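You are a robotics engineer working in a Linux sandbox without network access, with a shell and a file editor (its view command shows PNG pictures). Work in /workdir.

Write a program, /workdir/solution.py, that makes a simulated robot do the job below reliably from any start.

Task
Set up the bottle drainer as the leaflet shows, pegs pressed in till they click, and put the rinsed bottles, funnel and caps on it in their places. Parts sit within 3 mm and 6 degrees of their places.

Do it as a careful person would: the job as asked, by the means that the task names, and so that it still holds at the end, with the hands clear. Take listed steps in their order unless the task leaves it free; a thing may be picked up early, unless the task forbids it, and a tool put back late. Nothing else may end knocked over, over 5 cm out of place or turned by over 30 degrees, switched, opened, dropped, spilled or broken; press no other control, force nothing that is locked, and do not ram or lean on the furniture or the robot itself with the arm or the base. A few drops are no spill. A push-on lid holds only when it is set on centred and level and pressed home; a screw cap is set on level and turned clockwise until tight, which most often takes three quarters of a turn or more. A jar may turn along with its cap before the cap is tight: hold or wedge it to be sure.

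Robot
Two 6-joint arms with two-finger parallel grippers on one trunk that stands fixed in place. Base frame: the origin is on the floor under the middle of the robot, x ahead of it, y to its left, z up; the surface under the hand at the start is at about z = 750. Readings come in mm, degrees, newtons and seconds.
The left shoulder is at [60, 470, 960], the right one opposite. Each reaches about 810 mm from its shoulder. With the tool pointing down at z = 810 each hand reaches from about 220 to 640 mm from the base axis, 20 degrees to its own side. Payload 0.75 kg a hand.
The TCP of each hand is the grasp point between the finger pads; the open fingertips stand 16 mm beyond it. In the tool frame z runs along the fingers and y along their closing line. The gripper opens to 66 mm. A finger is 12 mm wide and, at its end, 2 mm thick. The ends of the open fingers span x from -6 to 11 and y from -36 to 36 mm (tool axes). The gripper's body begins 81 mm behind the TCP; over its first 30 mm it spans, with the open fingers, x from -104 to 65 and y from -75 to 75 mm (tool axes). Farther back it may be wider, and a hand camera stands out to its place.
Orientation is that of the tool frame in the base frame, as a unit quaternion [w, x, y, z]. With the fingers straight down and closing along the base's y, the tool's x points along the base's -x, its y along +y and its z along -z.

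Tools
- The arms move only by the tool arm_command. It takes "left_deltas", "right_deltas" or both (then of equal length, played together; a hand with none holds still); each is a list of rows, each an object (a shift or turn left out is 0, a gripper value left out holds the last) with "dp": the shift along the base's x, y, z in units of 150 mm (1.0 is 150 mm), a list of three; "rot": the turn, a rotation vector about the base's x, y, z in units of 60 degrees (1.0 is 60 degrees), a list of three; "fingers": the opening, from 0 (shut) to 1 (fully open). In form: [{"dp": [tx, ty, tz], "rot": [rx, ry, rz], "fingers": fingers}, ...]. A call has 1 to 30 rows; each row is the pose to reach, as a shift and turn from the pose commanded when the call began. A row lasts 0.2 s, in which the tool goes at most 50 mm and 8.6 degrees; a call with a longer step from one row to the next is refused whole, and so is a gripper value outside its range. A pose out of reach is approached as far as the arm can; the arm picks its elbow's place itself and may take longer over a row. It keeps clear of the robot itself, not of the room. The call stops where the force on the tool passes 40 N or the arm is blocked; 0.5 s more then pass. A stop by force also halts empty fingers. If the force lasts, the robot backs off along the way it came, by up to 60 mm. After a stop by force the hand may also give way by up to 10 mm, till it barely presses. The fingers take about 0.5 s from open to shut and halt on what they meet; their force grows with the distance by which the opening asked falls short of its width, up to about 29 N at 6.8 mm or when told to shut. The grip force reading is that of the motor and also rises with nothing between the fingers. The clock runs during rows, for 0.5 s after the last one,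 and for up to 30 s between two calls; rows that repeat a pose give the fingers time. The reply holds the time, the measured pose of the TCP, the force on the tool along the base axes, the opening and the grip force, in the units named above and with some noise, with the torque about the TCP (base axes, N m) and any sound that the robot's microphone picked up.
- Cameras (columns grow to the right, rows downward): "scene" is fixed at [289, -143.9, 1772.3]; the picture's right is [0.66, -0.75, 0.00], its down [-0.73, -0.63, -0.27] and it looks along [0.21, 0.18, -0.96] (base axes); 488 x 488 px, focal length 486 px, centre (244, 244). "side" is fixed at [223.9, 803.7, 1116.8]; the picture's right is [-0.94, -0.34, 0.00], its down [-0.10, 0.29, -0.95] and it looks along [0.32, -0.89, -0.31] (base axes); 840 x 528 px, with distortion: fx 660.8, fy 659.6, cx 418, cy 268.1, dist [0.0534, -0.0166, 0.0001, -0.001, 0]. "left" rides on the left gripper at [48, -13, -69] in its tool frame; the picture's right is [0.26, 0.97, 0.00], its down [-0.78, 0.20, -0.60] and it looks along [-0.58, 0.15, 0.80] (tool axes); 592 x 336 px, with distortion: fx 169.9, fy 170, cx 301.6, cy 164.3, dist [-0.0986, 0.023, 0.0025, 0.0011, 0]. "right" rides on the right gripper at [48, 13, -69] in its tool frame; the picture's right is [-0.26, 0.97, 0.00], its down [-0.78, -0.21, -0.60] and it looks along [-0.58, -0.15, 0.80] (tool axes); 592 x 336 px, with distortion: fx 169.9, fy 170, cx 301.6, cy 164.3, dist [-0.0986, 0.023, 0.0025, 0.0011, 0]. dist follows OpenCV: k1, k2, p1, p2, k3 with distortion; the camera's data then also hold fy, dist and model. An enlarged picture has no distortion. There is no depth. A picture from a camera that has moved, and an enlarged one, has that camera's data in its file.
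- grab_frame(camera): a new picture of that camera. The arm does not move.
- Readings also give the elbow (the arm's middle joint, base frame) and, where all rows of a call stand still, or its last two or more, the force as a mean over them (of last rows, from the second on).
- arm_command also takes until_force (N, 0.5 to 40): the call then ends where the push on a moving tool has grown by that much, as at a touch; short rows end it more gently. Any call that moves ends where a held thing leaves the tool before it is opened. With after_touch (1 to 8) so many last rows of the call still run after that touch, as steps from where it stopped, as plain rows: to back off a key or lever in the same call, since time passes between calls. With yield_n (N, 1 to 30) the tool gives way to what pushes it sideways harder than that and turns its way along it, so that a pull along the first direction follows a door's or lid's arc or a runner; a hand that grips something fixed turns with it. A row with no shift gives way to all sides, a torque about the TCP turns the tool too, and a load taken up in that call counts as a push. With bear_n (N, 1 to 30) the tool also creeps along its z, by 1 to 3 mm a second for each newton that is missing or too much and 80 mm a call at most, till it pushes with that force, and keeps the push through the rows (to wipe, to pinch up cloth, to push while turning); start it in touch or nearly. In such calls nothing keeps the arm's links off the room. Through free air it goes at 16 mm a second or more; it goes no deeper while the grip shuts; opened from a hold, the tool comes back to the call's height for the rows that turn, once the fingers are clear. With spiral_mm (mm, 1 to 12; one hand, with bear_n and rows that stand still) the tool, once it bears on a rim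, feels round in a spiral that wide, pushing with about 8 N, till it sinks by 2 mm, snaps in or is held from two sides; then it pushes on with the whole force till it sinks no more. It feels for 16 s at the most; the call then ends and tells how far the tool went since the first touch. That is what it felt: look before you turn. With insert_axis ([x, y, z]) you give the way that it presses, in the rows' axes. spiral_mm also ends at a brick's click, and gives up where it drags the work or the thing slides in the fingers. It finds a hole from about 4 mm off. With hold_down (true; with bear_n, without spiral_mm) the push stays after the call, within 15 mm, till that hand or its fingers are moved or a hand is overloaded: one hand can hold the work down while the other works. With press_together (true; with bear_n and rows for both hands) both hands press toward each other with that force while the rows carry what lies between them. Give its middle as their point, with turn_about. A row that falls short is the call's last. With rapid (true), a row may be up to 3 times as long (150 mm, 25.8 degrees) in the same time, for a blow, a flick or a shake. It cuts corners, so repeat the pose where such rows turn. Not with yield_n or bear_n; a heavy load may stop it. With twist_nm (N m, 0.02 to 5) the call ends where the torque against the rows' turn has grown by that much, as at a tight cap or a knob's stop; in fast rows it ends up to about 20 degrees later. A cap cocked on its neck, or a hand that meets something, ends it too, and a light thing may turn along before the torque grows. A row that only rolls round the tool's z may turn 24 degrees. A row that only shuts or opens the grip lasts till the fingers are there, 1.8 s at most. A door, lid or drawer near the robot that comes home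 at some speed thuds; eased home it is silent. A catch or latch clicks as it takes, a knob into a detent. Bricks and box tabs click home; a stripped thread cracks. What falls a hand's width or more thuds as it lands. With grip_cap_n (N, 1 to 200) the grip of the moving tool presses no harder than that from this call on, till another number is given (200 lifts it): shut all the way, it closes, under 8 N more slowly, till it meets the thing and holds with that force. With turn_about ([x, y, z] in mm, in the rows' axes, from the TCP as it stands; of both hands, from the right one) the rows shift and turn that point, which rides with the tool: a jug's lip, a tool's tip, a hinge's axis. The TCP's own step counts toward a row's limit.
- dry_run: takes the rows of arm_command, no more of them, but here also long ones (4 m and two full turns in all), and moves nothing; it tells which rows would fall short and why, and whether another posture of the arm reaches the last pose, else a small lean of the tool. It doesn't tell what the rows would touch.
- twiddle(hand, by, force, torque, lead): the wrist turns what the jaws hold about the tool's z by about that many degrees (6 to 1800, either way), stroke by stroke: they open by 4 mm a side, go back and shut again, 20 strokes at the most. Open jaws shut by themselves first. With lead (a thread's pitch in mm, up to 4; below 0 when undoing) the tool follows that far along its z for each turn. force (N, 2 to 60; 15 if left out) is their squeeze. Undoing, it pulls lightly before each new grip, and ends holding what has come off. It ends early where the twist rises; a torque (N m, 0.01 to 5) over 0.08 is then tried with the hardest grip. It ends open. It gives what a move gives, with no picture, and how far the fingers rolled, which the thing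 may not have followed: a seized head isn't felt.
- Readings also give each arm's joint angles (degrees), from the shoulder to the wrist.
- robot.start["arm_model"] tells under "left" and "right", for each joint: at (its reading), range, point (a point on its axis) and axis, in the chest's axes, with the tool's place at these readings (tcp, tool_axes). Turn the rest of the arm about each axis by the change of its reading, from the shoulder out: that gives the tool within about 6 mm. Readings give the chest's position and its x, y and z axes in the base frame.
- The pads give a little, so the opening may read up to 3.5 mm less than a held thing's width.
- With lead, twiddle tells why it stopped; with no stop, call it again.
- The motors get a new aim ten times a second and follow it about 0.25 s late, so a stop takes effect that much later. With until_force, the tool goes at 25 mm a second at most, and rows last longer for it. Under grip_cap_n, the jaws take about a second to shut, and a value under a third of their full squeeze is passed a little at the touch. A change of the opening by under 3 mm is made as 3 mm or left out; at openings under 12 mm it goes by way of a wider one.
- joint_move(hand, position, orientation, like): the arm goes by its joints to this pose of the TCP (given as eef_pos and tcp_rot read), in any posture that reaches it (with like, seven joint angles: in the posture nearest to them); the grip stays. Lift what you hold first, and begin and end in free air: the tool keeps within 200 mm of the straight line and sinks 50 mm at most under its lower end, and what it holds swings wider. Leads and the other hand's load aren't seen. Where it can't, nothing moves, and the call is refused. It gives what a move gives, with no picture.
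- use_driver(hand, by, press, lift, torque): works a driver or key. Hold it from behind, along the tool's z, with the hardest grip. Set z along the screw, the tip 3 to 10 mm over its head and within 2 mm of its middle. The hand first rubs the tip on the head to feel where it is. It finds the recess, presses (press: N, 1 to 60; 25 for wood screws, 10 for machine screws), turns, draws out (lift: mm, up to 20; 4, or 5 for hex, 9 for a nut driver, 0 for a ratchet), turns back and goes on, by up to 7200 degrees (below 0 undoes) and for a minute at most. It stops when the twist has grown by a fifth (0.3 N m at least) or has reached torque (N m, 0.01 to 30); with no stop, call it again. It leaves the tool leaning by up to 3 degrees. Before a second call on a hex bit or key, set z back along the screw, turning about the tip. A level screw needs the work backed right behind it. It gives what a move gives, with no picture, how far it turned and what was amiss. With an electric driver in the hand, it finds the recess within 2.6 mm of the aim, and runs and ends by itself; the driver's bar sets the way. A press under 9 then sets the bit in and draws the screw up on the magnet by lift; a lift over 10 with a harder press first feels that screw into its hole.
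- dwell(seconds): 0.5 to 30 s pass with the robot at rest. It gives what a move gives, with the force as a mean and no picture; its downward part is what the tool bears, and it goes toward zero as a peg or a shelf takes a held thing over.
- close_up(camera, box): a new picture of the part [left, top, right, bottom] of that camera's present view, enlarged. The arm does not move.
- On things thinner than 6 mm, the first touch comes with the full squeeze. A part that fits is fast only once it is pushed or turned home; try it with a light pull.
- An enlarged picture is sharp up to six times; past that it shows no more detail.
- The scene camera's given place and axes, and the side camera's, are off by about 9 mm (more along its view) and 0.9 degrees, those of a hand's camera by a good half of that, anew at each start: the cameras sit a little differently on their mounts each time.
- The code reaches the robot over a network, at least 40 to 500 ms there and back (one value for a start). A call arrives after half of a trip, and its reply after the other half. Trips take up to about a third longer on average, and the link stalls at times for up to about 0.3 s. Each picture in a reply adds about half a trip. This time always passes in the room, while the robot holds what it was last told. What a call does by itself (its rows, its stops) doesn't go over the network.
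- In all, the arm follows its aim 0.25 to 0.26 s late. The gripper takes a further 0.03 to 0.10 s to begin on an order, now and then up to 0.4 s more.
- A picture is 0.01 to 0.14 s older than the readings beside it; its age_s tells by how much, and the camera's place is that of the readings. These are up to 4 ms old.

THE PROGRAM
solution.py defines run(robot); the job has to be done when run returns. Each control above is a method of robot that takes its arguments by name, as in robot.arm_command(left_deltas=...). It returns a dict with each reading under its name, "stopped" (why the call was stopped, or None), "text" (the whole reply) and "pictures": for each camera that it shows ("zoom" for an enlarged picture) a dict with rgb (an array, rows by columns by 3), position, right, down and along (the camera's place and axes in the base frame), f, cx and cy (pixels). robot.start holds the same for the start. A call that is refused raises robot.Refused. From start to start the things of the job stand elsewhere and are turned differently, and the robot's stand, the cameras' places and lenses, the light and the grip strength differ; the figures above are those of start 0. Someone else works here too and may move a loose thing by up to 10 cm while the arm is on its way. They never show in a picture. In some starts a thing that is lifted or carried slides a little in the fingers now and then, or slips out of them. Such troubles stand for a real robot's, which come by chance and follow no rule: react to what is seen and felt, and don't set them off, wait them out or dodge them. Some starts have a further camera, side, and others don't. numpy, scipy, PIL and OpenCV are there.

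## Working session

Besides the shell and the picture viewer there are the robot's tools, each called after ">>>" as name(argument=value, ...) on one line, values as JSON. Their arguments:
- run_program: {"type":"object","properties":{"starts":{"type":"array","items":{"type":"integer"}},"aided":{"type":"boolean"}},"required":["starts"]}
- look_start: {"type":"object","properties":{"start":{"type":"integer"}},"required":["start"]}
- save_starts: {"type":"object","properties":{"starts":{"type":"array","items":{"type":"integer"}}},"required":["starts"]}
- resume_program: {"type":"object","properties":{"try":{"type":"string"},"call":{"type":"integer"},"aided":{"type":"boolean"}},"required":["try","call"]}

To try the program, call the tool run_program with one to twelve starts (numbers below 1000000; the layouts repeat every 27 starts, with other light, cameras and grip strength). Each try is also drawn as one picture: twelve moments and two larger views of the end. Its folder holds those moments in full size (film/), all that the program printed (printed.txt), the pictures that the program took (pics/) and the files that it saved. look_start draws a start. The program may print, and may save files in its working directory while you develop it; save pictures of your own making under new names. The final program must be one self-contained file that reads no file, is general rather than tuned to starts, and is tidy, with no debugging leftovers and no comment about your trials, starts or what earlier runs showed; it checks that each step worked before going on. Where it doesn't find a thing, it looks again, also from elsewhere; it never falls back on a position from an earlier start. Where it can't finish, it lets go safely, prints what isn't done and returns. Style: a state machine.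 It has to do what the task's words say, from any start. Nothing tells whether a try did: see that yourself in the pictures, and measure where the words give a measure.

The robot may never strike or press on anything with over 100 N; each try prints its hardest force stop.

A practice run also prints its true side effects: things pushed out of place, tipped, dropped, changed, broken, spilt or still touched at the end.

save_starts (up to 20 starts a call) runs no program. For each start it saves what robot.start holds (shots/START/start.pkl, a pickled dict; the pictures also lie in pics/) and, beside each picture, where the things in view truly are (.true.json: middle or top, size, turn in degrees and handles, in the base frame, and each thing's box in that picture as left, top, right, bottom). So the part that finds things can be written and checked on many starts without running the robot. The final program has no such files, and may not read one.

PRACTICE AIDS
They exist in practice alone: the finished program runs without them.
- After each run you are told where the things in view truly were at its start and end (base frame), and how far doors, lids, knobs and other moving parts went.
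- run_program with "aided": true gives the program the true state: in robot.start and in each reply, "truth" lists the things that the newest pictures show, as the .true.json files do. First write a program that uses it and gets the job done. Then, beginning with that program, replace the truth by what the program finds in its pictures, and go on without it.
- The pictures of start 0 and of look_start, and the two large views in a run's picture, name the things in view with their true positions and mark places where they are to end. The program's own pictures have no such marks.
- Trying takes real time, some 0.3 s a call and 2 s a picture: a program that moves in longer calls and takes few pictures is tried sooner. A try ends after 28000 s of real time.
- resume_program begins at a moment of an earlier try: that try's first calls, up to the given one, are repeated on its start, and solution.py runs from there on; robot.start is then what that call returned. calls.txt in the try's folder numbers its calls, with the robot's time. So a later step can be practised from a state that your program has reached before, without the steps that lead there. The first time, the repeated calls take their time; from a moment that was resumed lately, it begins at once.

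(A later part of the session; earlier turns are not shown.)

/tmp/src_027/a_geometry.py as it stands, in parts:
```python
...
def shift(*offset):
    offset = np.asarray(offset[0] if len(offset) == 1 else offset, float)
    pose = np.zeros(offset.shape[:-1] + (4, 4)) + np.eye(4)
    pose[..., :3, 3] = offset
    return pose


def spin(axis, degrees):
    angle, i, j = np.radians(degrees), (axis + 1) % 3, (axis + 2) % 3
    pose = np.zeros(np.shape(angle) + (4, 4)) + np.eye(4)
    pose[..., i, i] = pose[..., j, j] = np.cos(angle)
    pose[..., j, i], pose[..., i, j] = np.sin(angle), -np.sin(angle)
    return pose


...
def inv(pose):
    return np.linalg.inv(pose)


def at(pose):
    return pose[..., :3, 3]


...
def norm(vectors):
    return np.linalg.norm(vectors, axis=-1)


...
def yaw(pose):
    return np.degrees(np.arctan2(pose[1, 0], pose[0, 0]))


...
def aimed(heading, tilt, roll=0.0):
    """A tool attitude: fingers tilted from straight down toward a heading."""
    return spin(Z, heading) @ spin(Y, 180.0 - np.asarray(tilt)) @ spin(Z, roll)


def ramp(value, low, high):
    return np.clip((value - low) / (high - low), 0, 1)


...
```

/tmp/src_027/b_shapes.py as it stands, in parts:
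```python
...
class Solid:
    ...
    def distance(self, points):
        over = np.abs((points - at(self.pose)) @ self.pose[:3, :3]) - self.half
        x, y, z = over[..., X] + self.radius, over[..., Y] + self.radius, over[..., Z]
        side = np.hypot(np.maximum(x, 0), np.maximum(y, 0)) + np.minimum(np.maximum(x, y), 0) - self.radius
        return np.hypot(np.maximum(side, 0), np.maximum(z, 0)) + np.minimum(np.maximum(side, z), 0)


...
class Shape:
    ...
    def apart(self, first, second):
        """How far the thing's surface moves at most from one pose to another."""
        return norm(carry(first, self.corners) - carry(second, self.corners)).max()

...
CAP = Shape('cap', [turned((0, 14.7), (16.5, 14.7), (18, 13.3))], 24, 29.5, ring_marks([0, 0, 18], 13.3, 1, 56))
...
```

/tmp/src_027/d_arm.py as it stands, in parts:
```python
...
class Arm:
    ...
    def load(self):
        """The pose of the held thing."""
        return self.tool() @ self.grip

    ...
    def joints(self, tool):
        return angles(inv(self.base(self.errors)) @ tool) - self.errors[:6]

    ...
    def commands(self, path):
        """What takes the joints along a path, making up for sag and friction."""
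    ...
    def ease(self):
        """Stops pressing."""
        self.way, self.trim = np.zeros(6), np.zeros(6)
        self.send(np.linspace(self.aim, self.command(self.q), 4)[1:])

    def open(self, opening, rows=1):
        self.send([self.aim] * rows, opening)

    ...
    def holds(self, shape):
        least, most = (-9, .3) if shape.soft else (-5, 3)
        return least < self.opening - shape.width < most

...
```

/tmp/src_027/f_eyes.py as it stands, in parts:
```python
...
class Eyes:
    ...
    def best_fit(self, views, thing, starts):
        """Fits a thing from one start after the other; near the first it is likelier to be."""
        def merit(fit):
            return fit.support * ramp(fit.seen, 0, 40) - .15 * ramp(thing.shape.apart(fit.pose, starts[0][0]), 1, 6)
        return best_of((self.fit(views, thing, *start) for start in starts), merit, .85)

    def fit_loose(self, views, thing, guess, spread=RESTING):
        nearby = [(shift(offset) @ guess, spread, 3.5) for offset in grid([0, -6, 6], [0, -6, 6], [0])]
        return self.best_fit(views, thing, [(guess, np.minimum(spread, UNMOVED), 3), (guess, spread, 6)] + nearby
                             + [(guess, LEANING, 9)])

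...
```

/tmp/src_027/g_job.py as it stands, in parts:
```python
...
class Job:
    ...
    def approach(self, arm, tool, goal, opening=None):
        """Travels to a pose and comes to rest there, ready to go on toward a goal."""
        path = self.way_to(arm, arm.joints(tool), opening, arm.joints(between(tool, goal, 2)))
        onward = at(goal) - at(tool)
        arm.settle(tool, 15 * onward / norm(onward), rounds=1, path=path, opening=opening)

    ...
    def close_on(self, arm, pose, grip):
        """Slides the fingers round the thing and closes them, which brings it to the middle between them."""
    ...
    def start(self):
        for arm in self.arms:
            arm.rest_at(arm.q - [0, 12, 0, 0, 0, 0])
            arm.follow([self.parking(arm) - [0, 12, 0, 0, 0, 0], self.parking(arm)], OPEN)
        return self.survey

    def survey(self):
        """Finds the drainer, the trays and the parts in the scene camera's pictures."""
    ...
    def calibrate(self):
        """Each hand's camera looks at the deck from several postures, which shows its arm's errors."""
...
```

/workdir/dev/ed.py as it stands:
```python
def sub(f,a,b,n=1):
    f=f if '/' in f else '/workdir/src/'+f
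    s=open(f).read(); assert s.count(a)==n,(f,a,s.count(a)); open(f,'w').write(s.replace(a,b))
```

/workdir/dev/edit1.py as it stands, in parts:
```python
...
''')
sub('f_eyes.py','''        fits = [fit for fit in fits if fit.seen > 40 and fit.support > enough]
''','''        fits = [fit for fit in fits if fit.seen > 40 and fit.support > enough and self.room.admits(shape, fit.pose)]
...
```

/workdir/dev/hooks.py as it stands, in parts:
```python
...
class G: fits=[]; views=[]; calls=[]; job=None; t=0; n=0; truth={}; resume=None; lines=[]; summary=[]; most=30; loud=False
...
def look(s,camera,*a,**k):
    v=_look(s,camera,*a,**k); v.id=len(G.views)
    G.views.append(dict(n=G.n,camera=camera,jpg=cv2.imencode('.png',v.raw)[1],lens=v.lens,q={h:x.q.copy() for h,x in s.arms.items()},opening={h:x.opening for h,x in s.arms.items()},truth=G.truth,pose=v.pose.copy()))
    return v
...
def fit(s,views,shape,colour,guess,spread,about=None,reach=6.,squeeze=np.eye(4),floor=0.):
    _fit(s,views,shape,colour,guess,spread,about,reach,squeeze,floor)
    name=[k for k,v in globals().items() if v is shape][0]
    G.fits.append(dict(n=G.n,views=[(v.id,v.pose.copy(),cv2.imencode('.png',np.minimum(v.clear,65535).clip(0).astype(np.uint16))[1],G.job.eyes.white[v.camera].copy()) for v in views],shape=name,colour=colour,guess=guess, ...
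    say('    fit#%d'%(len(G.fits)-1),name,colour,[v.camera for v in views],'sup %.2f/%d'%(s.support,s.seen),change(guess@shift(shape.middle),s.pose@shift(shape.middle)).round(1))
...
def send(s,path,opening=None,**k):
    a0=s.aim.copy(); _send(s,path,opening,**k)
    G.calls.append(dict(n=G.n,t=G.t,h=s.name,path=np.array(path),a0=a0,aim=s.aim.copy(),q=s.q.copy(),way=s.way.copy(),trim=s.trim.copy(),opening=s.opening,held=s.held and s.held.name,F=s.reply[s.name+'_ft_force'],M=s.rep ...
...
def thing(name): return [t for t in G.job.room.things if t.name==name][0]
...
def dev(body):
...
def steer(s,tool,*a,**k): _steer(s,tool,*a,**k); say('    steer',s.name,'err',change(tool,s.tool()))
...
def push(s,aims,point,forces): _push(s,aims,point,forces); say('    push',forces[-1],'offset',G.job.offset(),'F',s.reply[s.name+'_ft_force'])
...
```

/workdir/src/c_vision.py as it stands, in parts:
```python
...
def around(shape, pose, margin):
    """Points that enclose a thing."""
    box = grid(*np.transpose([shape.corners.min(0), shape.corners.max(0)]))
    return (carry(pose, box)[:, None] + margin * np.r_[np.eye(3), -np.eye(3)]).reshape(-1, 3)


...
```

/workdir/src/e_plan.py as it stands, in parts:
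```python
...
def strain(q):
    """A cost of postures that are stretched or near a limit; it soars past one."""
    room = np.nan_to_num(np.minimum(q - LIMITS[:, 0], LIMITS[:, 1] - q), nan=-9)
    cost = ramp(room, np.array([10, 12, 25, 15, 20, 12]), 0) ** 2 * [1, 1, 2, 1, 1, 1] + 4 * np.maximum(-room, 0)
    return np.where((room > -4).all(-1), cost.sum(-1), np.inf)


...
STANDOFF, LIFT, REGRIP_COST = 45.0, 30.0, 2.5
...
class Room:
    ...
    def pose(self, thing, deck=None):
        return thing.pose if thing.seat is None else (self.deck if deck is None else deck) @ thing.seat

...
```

```bash
cd /workdir/dev; export OMP_NUM_THREADS=1 OPENBLAS_NUM_THREADS=1; python - <<'EOF'
from ed import sub
sub('f_eyes.py','''        """Fits a thing from one start after the other; near the first it is likelier to be."""
        def merit(fit):
            return fit.support * ramp(fit.seen, 0, 40) - .15 * ramp(thing.shape.apart(fit.pose, starts[0][0]), 1, 6)
''','''        """Fits a thing from one start after the other; near the first it is likelier to be, most so in a slot."""
        def merit(fit):
            off = thing.shape.apart(fit.pose, starts[0][0])
            return fit.support * ramp(fit.seen, 0, 40) - .15 * ramp(off, 1, 6) - bool(thing.slot) * ramp(off, 6, 16)
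''')
sub('d_arm.py','else (-5, 3)','else (-3.5, 3)')
EOF
python - <<'EOF'
from util import *
S=[2016+27*k for k in range(12)]
keys=[int(load(s)['pictures']['scene']['rgb'].astype(np.int64).sum()) for s in S]
print(keys,[tuple(load(s)['left_eef_pos']) for s in S][:3],[round(float(load(s)['pictures']['scene']['position'][0]),1) for s in S])
open('exp7.py','w').write('KEYS=%r\n'%[[float(x) for x in load(s)['pictures']['scene']['position']] for s in S]+'''
VARIANTS=[(h,n,m,f) for f in (4,10) for h,n,m in((90,200,'plane'),(90,14,'plane'),(90,200,'in'),(60,200,'plane'),(0,200,'plane'),(60,200,'in'))]
def body(j):
    k=int(norm(np.array(KEYS)-j.right.robot.start['pictures']['scene']['position']).argmin()); heading,newton,how,force=VARIANTS[k]
    j.start(); j.survey(); j.calibrate(); R=j.room; a=j.right
    walls=[s for s in R.trays if s.half[:2].min()==2]
    gap,t,w=min(((float(s.distance(at(t.pose))),t,s) for t in R.things if t.shape is CAP and t.pose is not None for s in walls),key=lambda x:x[0])
    j.thing=t; P=shift(at(t.pose))@spin(Z,yaw(w.pose)); t.pose=P
    h,d=(15.4,14) if heading==0 else (12,8)
    gs=np.array([shift(0,0,h)@aimed(heading*s,0,r)@shift(-1.5,0,-d) for s in(1,-1) for r in (0,180)])
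    g=gs[np.argmin(strain(a.joints(P@gs))+np.abs(a.joints(P@gs)[:,5])/200)]
    a.robot; j.approach(a,P@g@shift(0,0,-STANDOFF),P@g,38)
    view=j.eyes.look('right',around(CAP,P,25)); P=shift(at(j.eyes.fit_loose([view],t,P).pose))@spin(Z,yaw(w.pose))
    out=[]
    def note(name):
        j.eyes.look('right',around(CAP,a.load() if a.held else P,45))
        c=min((x for x in G.truth if x['name']=='rinsed cap'),key=lambda x:norm(x['centre']-at(P))); r=[x for x in G.truth if x['name']=='cap rail']
        out.append('%s %s t%d o%.1f'%(name,(c['centre']-at(P)-[0,0,9]).round().astype(int),c['tilt'],a.opening)+(' rail z%d t%d'%(r[0]['centre'][2],r[0]['tilt']) if r else ''))
    def rock(pose,fulcrum,axis,angle):
        poses=pose@shift(fulcrum)@spin(axis,np.linspace(0,angle,2+int(abs(angle)/3))[1:])@shift(-np.array(fulcrum))
        aims=a.commands(a.joints(poses@inv(a.grip))); aims=np.r_[aims,aims[-1:]]
        a.push(aims,at(pose),[force]*len(aims)); return poses[-1]
    try:
        j.close_on(a,P,g); a.send([a.aim],0,grip_cap_n=newton); note('grip'); p=a.load()
        if how=='plane':
            p=rock(p,[0,14.7,0],X,-32); note('rock1')
            p=rock(p,[0,-13,0],X,40); note('rock2')
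            p=rock(p,[0,13,0],X,-8); note('level')
        else:
            p=rock(p,[14.7,0,0],Y,30); note('rock1')
            p=rock(p,[-7,0,0],Y,-30); note('level')
        a.ease(); a.steer(shift(0,0,32)@P@inv(a.grip)); note('lift'); j.eyes.look('scene',around(CAP,P,200))
        r=[x for x in G.truth if x['name']=='cap rail']; out.append(str([(x['centre'],x['tilt']) for x in r]))
    except Trouble as e: out.append(str(e)[:90])
    G.summary.append(f'{VARIANTS[k]} gap {gap:.1f} '+' | '.join(out))
run=dev(body)
''')
EOF
python build.py hooks.py exp7.py; cat sim.py | head -70
```

```text
[73003446, 62806014, 68514161, 50739073, 67231110, 65999501, 65019138, 62927348, 78439363, 64567040, 51388145, 74358966] [(346.3, 73.0, 965.2), (345.5, 76.7, 965.3), (351.5, 40.6, 964.5)] [30.4, -35.9, 446.4, 28.3, 347.9, -8.3, 608.0, 365.3, 9.3, 1.1, -5.9, 522.2]
2239 lines
"""Kinematic stand-in for the simulator, for logic tests: python sim.py START (runs ../solution.py)"""
import sys,os,pickle,numpy as np,cv2,time
sys.path.insert(0,'/workdir/dev')
from fake import *
COL=dict(teal=(.25,.6,.61),green=(.33,.56,.29),orange=(.9,.5,.25),pink=(.85,.53,.62),purple=(.51,.37,.65),yellow=(.9,.75,.25),red=(.5,.17,.15),white=(1,1,1),pale=(1,1,1),grey=(.5,.5,.52))
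class Refused(Exception): pass
class Sim:
    Refused=Refused
    def __init__(s,start,events=()):
        st=load(start); s.start=st; s.rng=np.random.default_rng(start); s.room=Room(leaflet()); tr=truth(start)
        for k in range(27,2000000,27):
            if len(tr)>=16: break
        fill(s.room,tr); s.t=0; s.n=0; s.events=dict(events)
        f=[t for t in s.room.things if t.name=='funnel'][0].pose
        for t in s.room.things:
            if t.pose is None:
                off={'pink':(-8,149,17),'green':(-8,74,17),'yellow':(-163,149,15.5),'orange':(-163,74,15.5),'purple':(-163,-1,15.5)}.get(t.colour)
                rail=s.room.things[3].pose
                t.pose=f@shift(*off)@spin(Y,-90)@shift(0,0,-t.shape.top/2) if off else max([rail@shift(-66,y,0) for y in(96,48,0,-48,-96)],key=lambda p:min([norm(at(p)-at(o.pose)) for o in s.room.things if o.shape is CAP and o.pose is not None]+[99]))
        s.tray=level(s.room.things[3].pose,TRAY_RIM)@shift(-7,0,0); s.dark=level(f,TRAY_RIM)@shift(-78,75,0); s.holder=level(s.room.things[3].pose,770)@shift(62,0,0)
        s.arms={h:Arm(s,h) for h in('left','right')}
        for a in s.arms.values(): a.errors=s.rng.normal(size=17)*ARM_FREEDOM*.6; a.cmd=a.shoulder@links(a.q)[-1]
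        s.scene=camera_pose(st['pictures']['scene'])@twist(s.rng.normal(size=6)*[4,4,7,.5,.5,.5]); s.clicked=set(); s.deckgrip=None
    def reply(s,stopped=None,text=''):
        r=dict(stopped=stopped,time=s.t,text=text)
        for h,a in s.arms.items():
            T=a.shoulder@links(a.q)[-1]
            r.update({h+'_eef_pos':list(at(T)+s.rng.normal(size=3)*.1),h+'_tcp_rot':list(np.roll(Rotation.from_matrix(T[:3,:3]).as_quat(),1).round(3)),h+'_opening':a.opening,h+'_joint angles':list(np.insert(a.q*[-a.side,1,1,-a.side,1,-a.side],2,0).round(1)),h+'_ft_force':[0,0,0],h+'_wrist_torque':[0,0,0],h+'_finger_force':0})
        return r
    def step(s,a,T,fingers):
        qc=angles(inv(a.shoulder)@T); text=''
        if not np.isfinite(qc).all(): print('SIM out of reach',a.name); return ''
        sg,bd=give(a.q); mid=qc+sg; q=np.clip(a.q,mid-bd*.9,mid+bd*.9); t=a.held
        if t and t.shape.kind in('peg','rail'):
            rel=lambda q: at(inv(s.room.deck@t.place)@a.tool(q)@a.grip)
            if norm(rel(a.q)[:2])<6 and rel(q)[Z]<0:
                deep=-rel(q)[Z]; q=a.q+(q-a.q)*0; q=a.joints(shift(0,0,-rel(a.q)[Z]+.01)@a.tool())
                if deep>14 and t.shape.kind=='peg' and t.name not in s.clicked: s.clicked.add(t.name); text='heard: snap'; print('SIM click',t.name,rel(q))
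        a.q=q
        if s.deckgrip and s.deckgrip[0] is a: s.room.deck=level(a.tool()@s.deckgrip[1],DECK)
        if t: t.pose=a.tool()@a.grip
        if fingers is not None:
            want=fingers*OPEN
            if (t and want>t.shape.width):
                a.held=None
                if not any(b.held is t for b in s.arms.values()): s.land(t)
            if s.deckgrip and s.deckgrip[0] is a and want>10: s.deckgrip=None
            if not a.held and want<a.opening:
                for o in s.room.things:
                    p=at(inv(s.room.pose(o))@a.tool()@shift(1.5,0,6))
                    if norm(p[:2])<7 and 0<p[Z]<o.shape.top+2 and want<o.shape.width<a.opening+1:
                        o.pose,o.seat=s.room.pose(o),None; a.held,a.grip=o,inv(a.tool())@o.pose; print('SIM grasp',o.name,p)
                p=at(inv(s.room.deck)@a.tool()@shift(1.5,0,12))
                if abs(p[X]+93)<6 and abs(p[Y])<100 and p[Z]<5 and want<10: s.deckgrip=(a,inv(a.tool())@s.room.deck)
            a.opening=a.held.shape.width-1.5 if a.held else 9 if s.deckgrip and s.deckgrip[0] is a else want
        g=clearances(s.room.solids(*[b.held for b in s.arms.values()]),a.balls(load=False,opening=a.opening+3)).min()
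        o=gap_between(s.arms['left'].balls(load=False),s.arms['right'].balls(load=False))
        if (g<-1 and not s.deckgrip) or o<2: print('SIM COLLISION',a.name,s.n,round(g,1),round(o,1),at(a.tool()))
        return text
    def land(s,t):
        for o in s.room.things:
            rel=inv(s.room.deck@o.place)@t.pose
            if o.shape is t.shape and norm(at(rel)[:2])<6 and at(rel)[Z]<60 and rel[Z,Z]>.9:
                t.seat=o.place@level(rel,0); print('SIM set',t.name,at(rel),'yaw %.1f tilt %.1f'%(yaw(rel),np.degrees(np.arccos(rel[Z,Z])))); return
        c=carry(t.pose,[t.shape.middle])[0]; R=shift(0,0,TABLE)@attitudes(t.shape)[0] if t.shape.kind!='peg' else shift(0,0,TABLE+6.5)@spin(Z,40)@spin(Y,-90)
        m=carry(R,[t.shape.middle])[0]; t.pose=shift(c[X]-m[X],c[Y]-m[Y],0)@R; print('SIM dropped',t.name,c)
    def arm_command(s,**k):
        h='left' if 'left_deltas' in k else 'right'; a=s.arms[h]; rows=k[h+'_deltas']; C=last=a.cmd; text=''; s.n+=1
        assert 1<=len(rows)<=30
        for r in rows:
```

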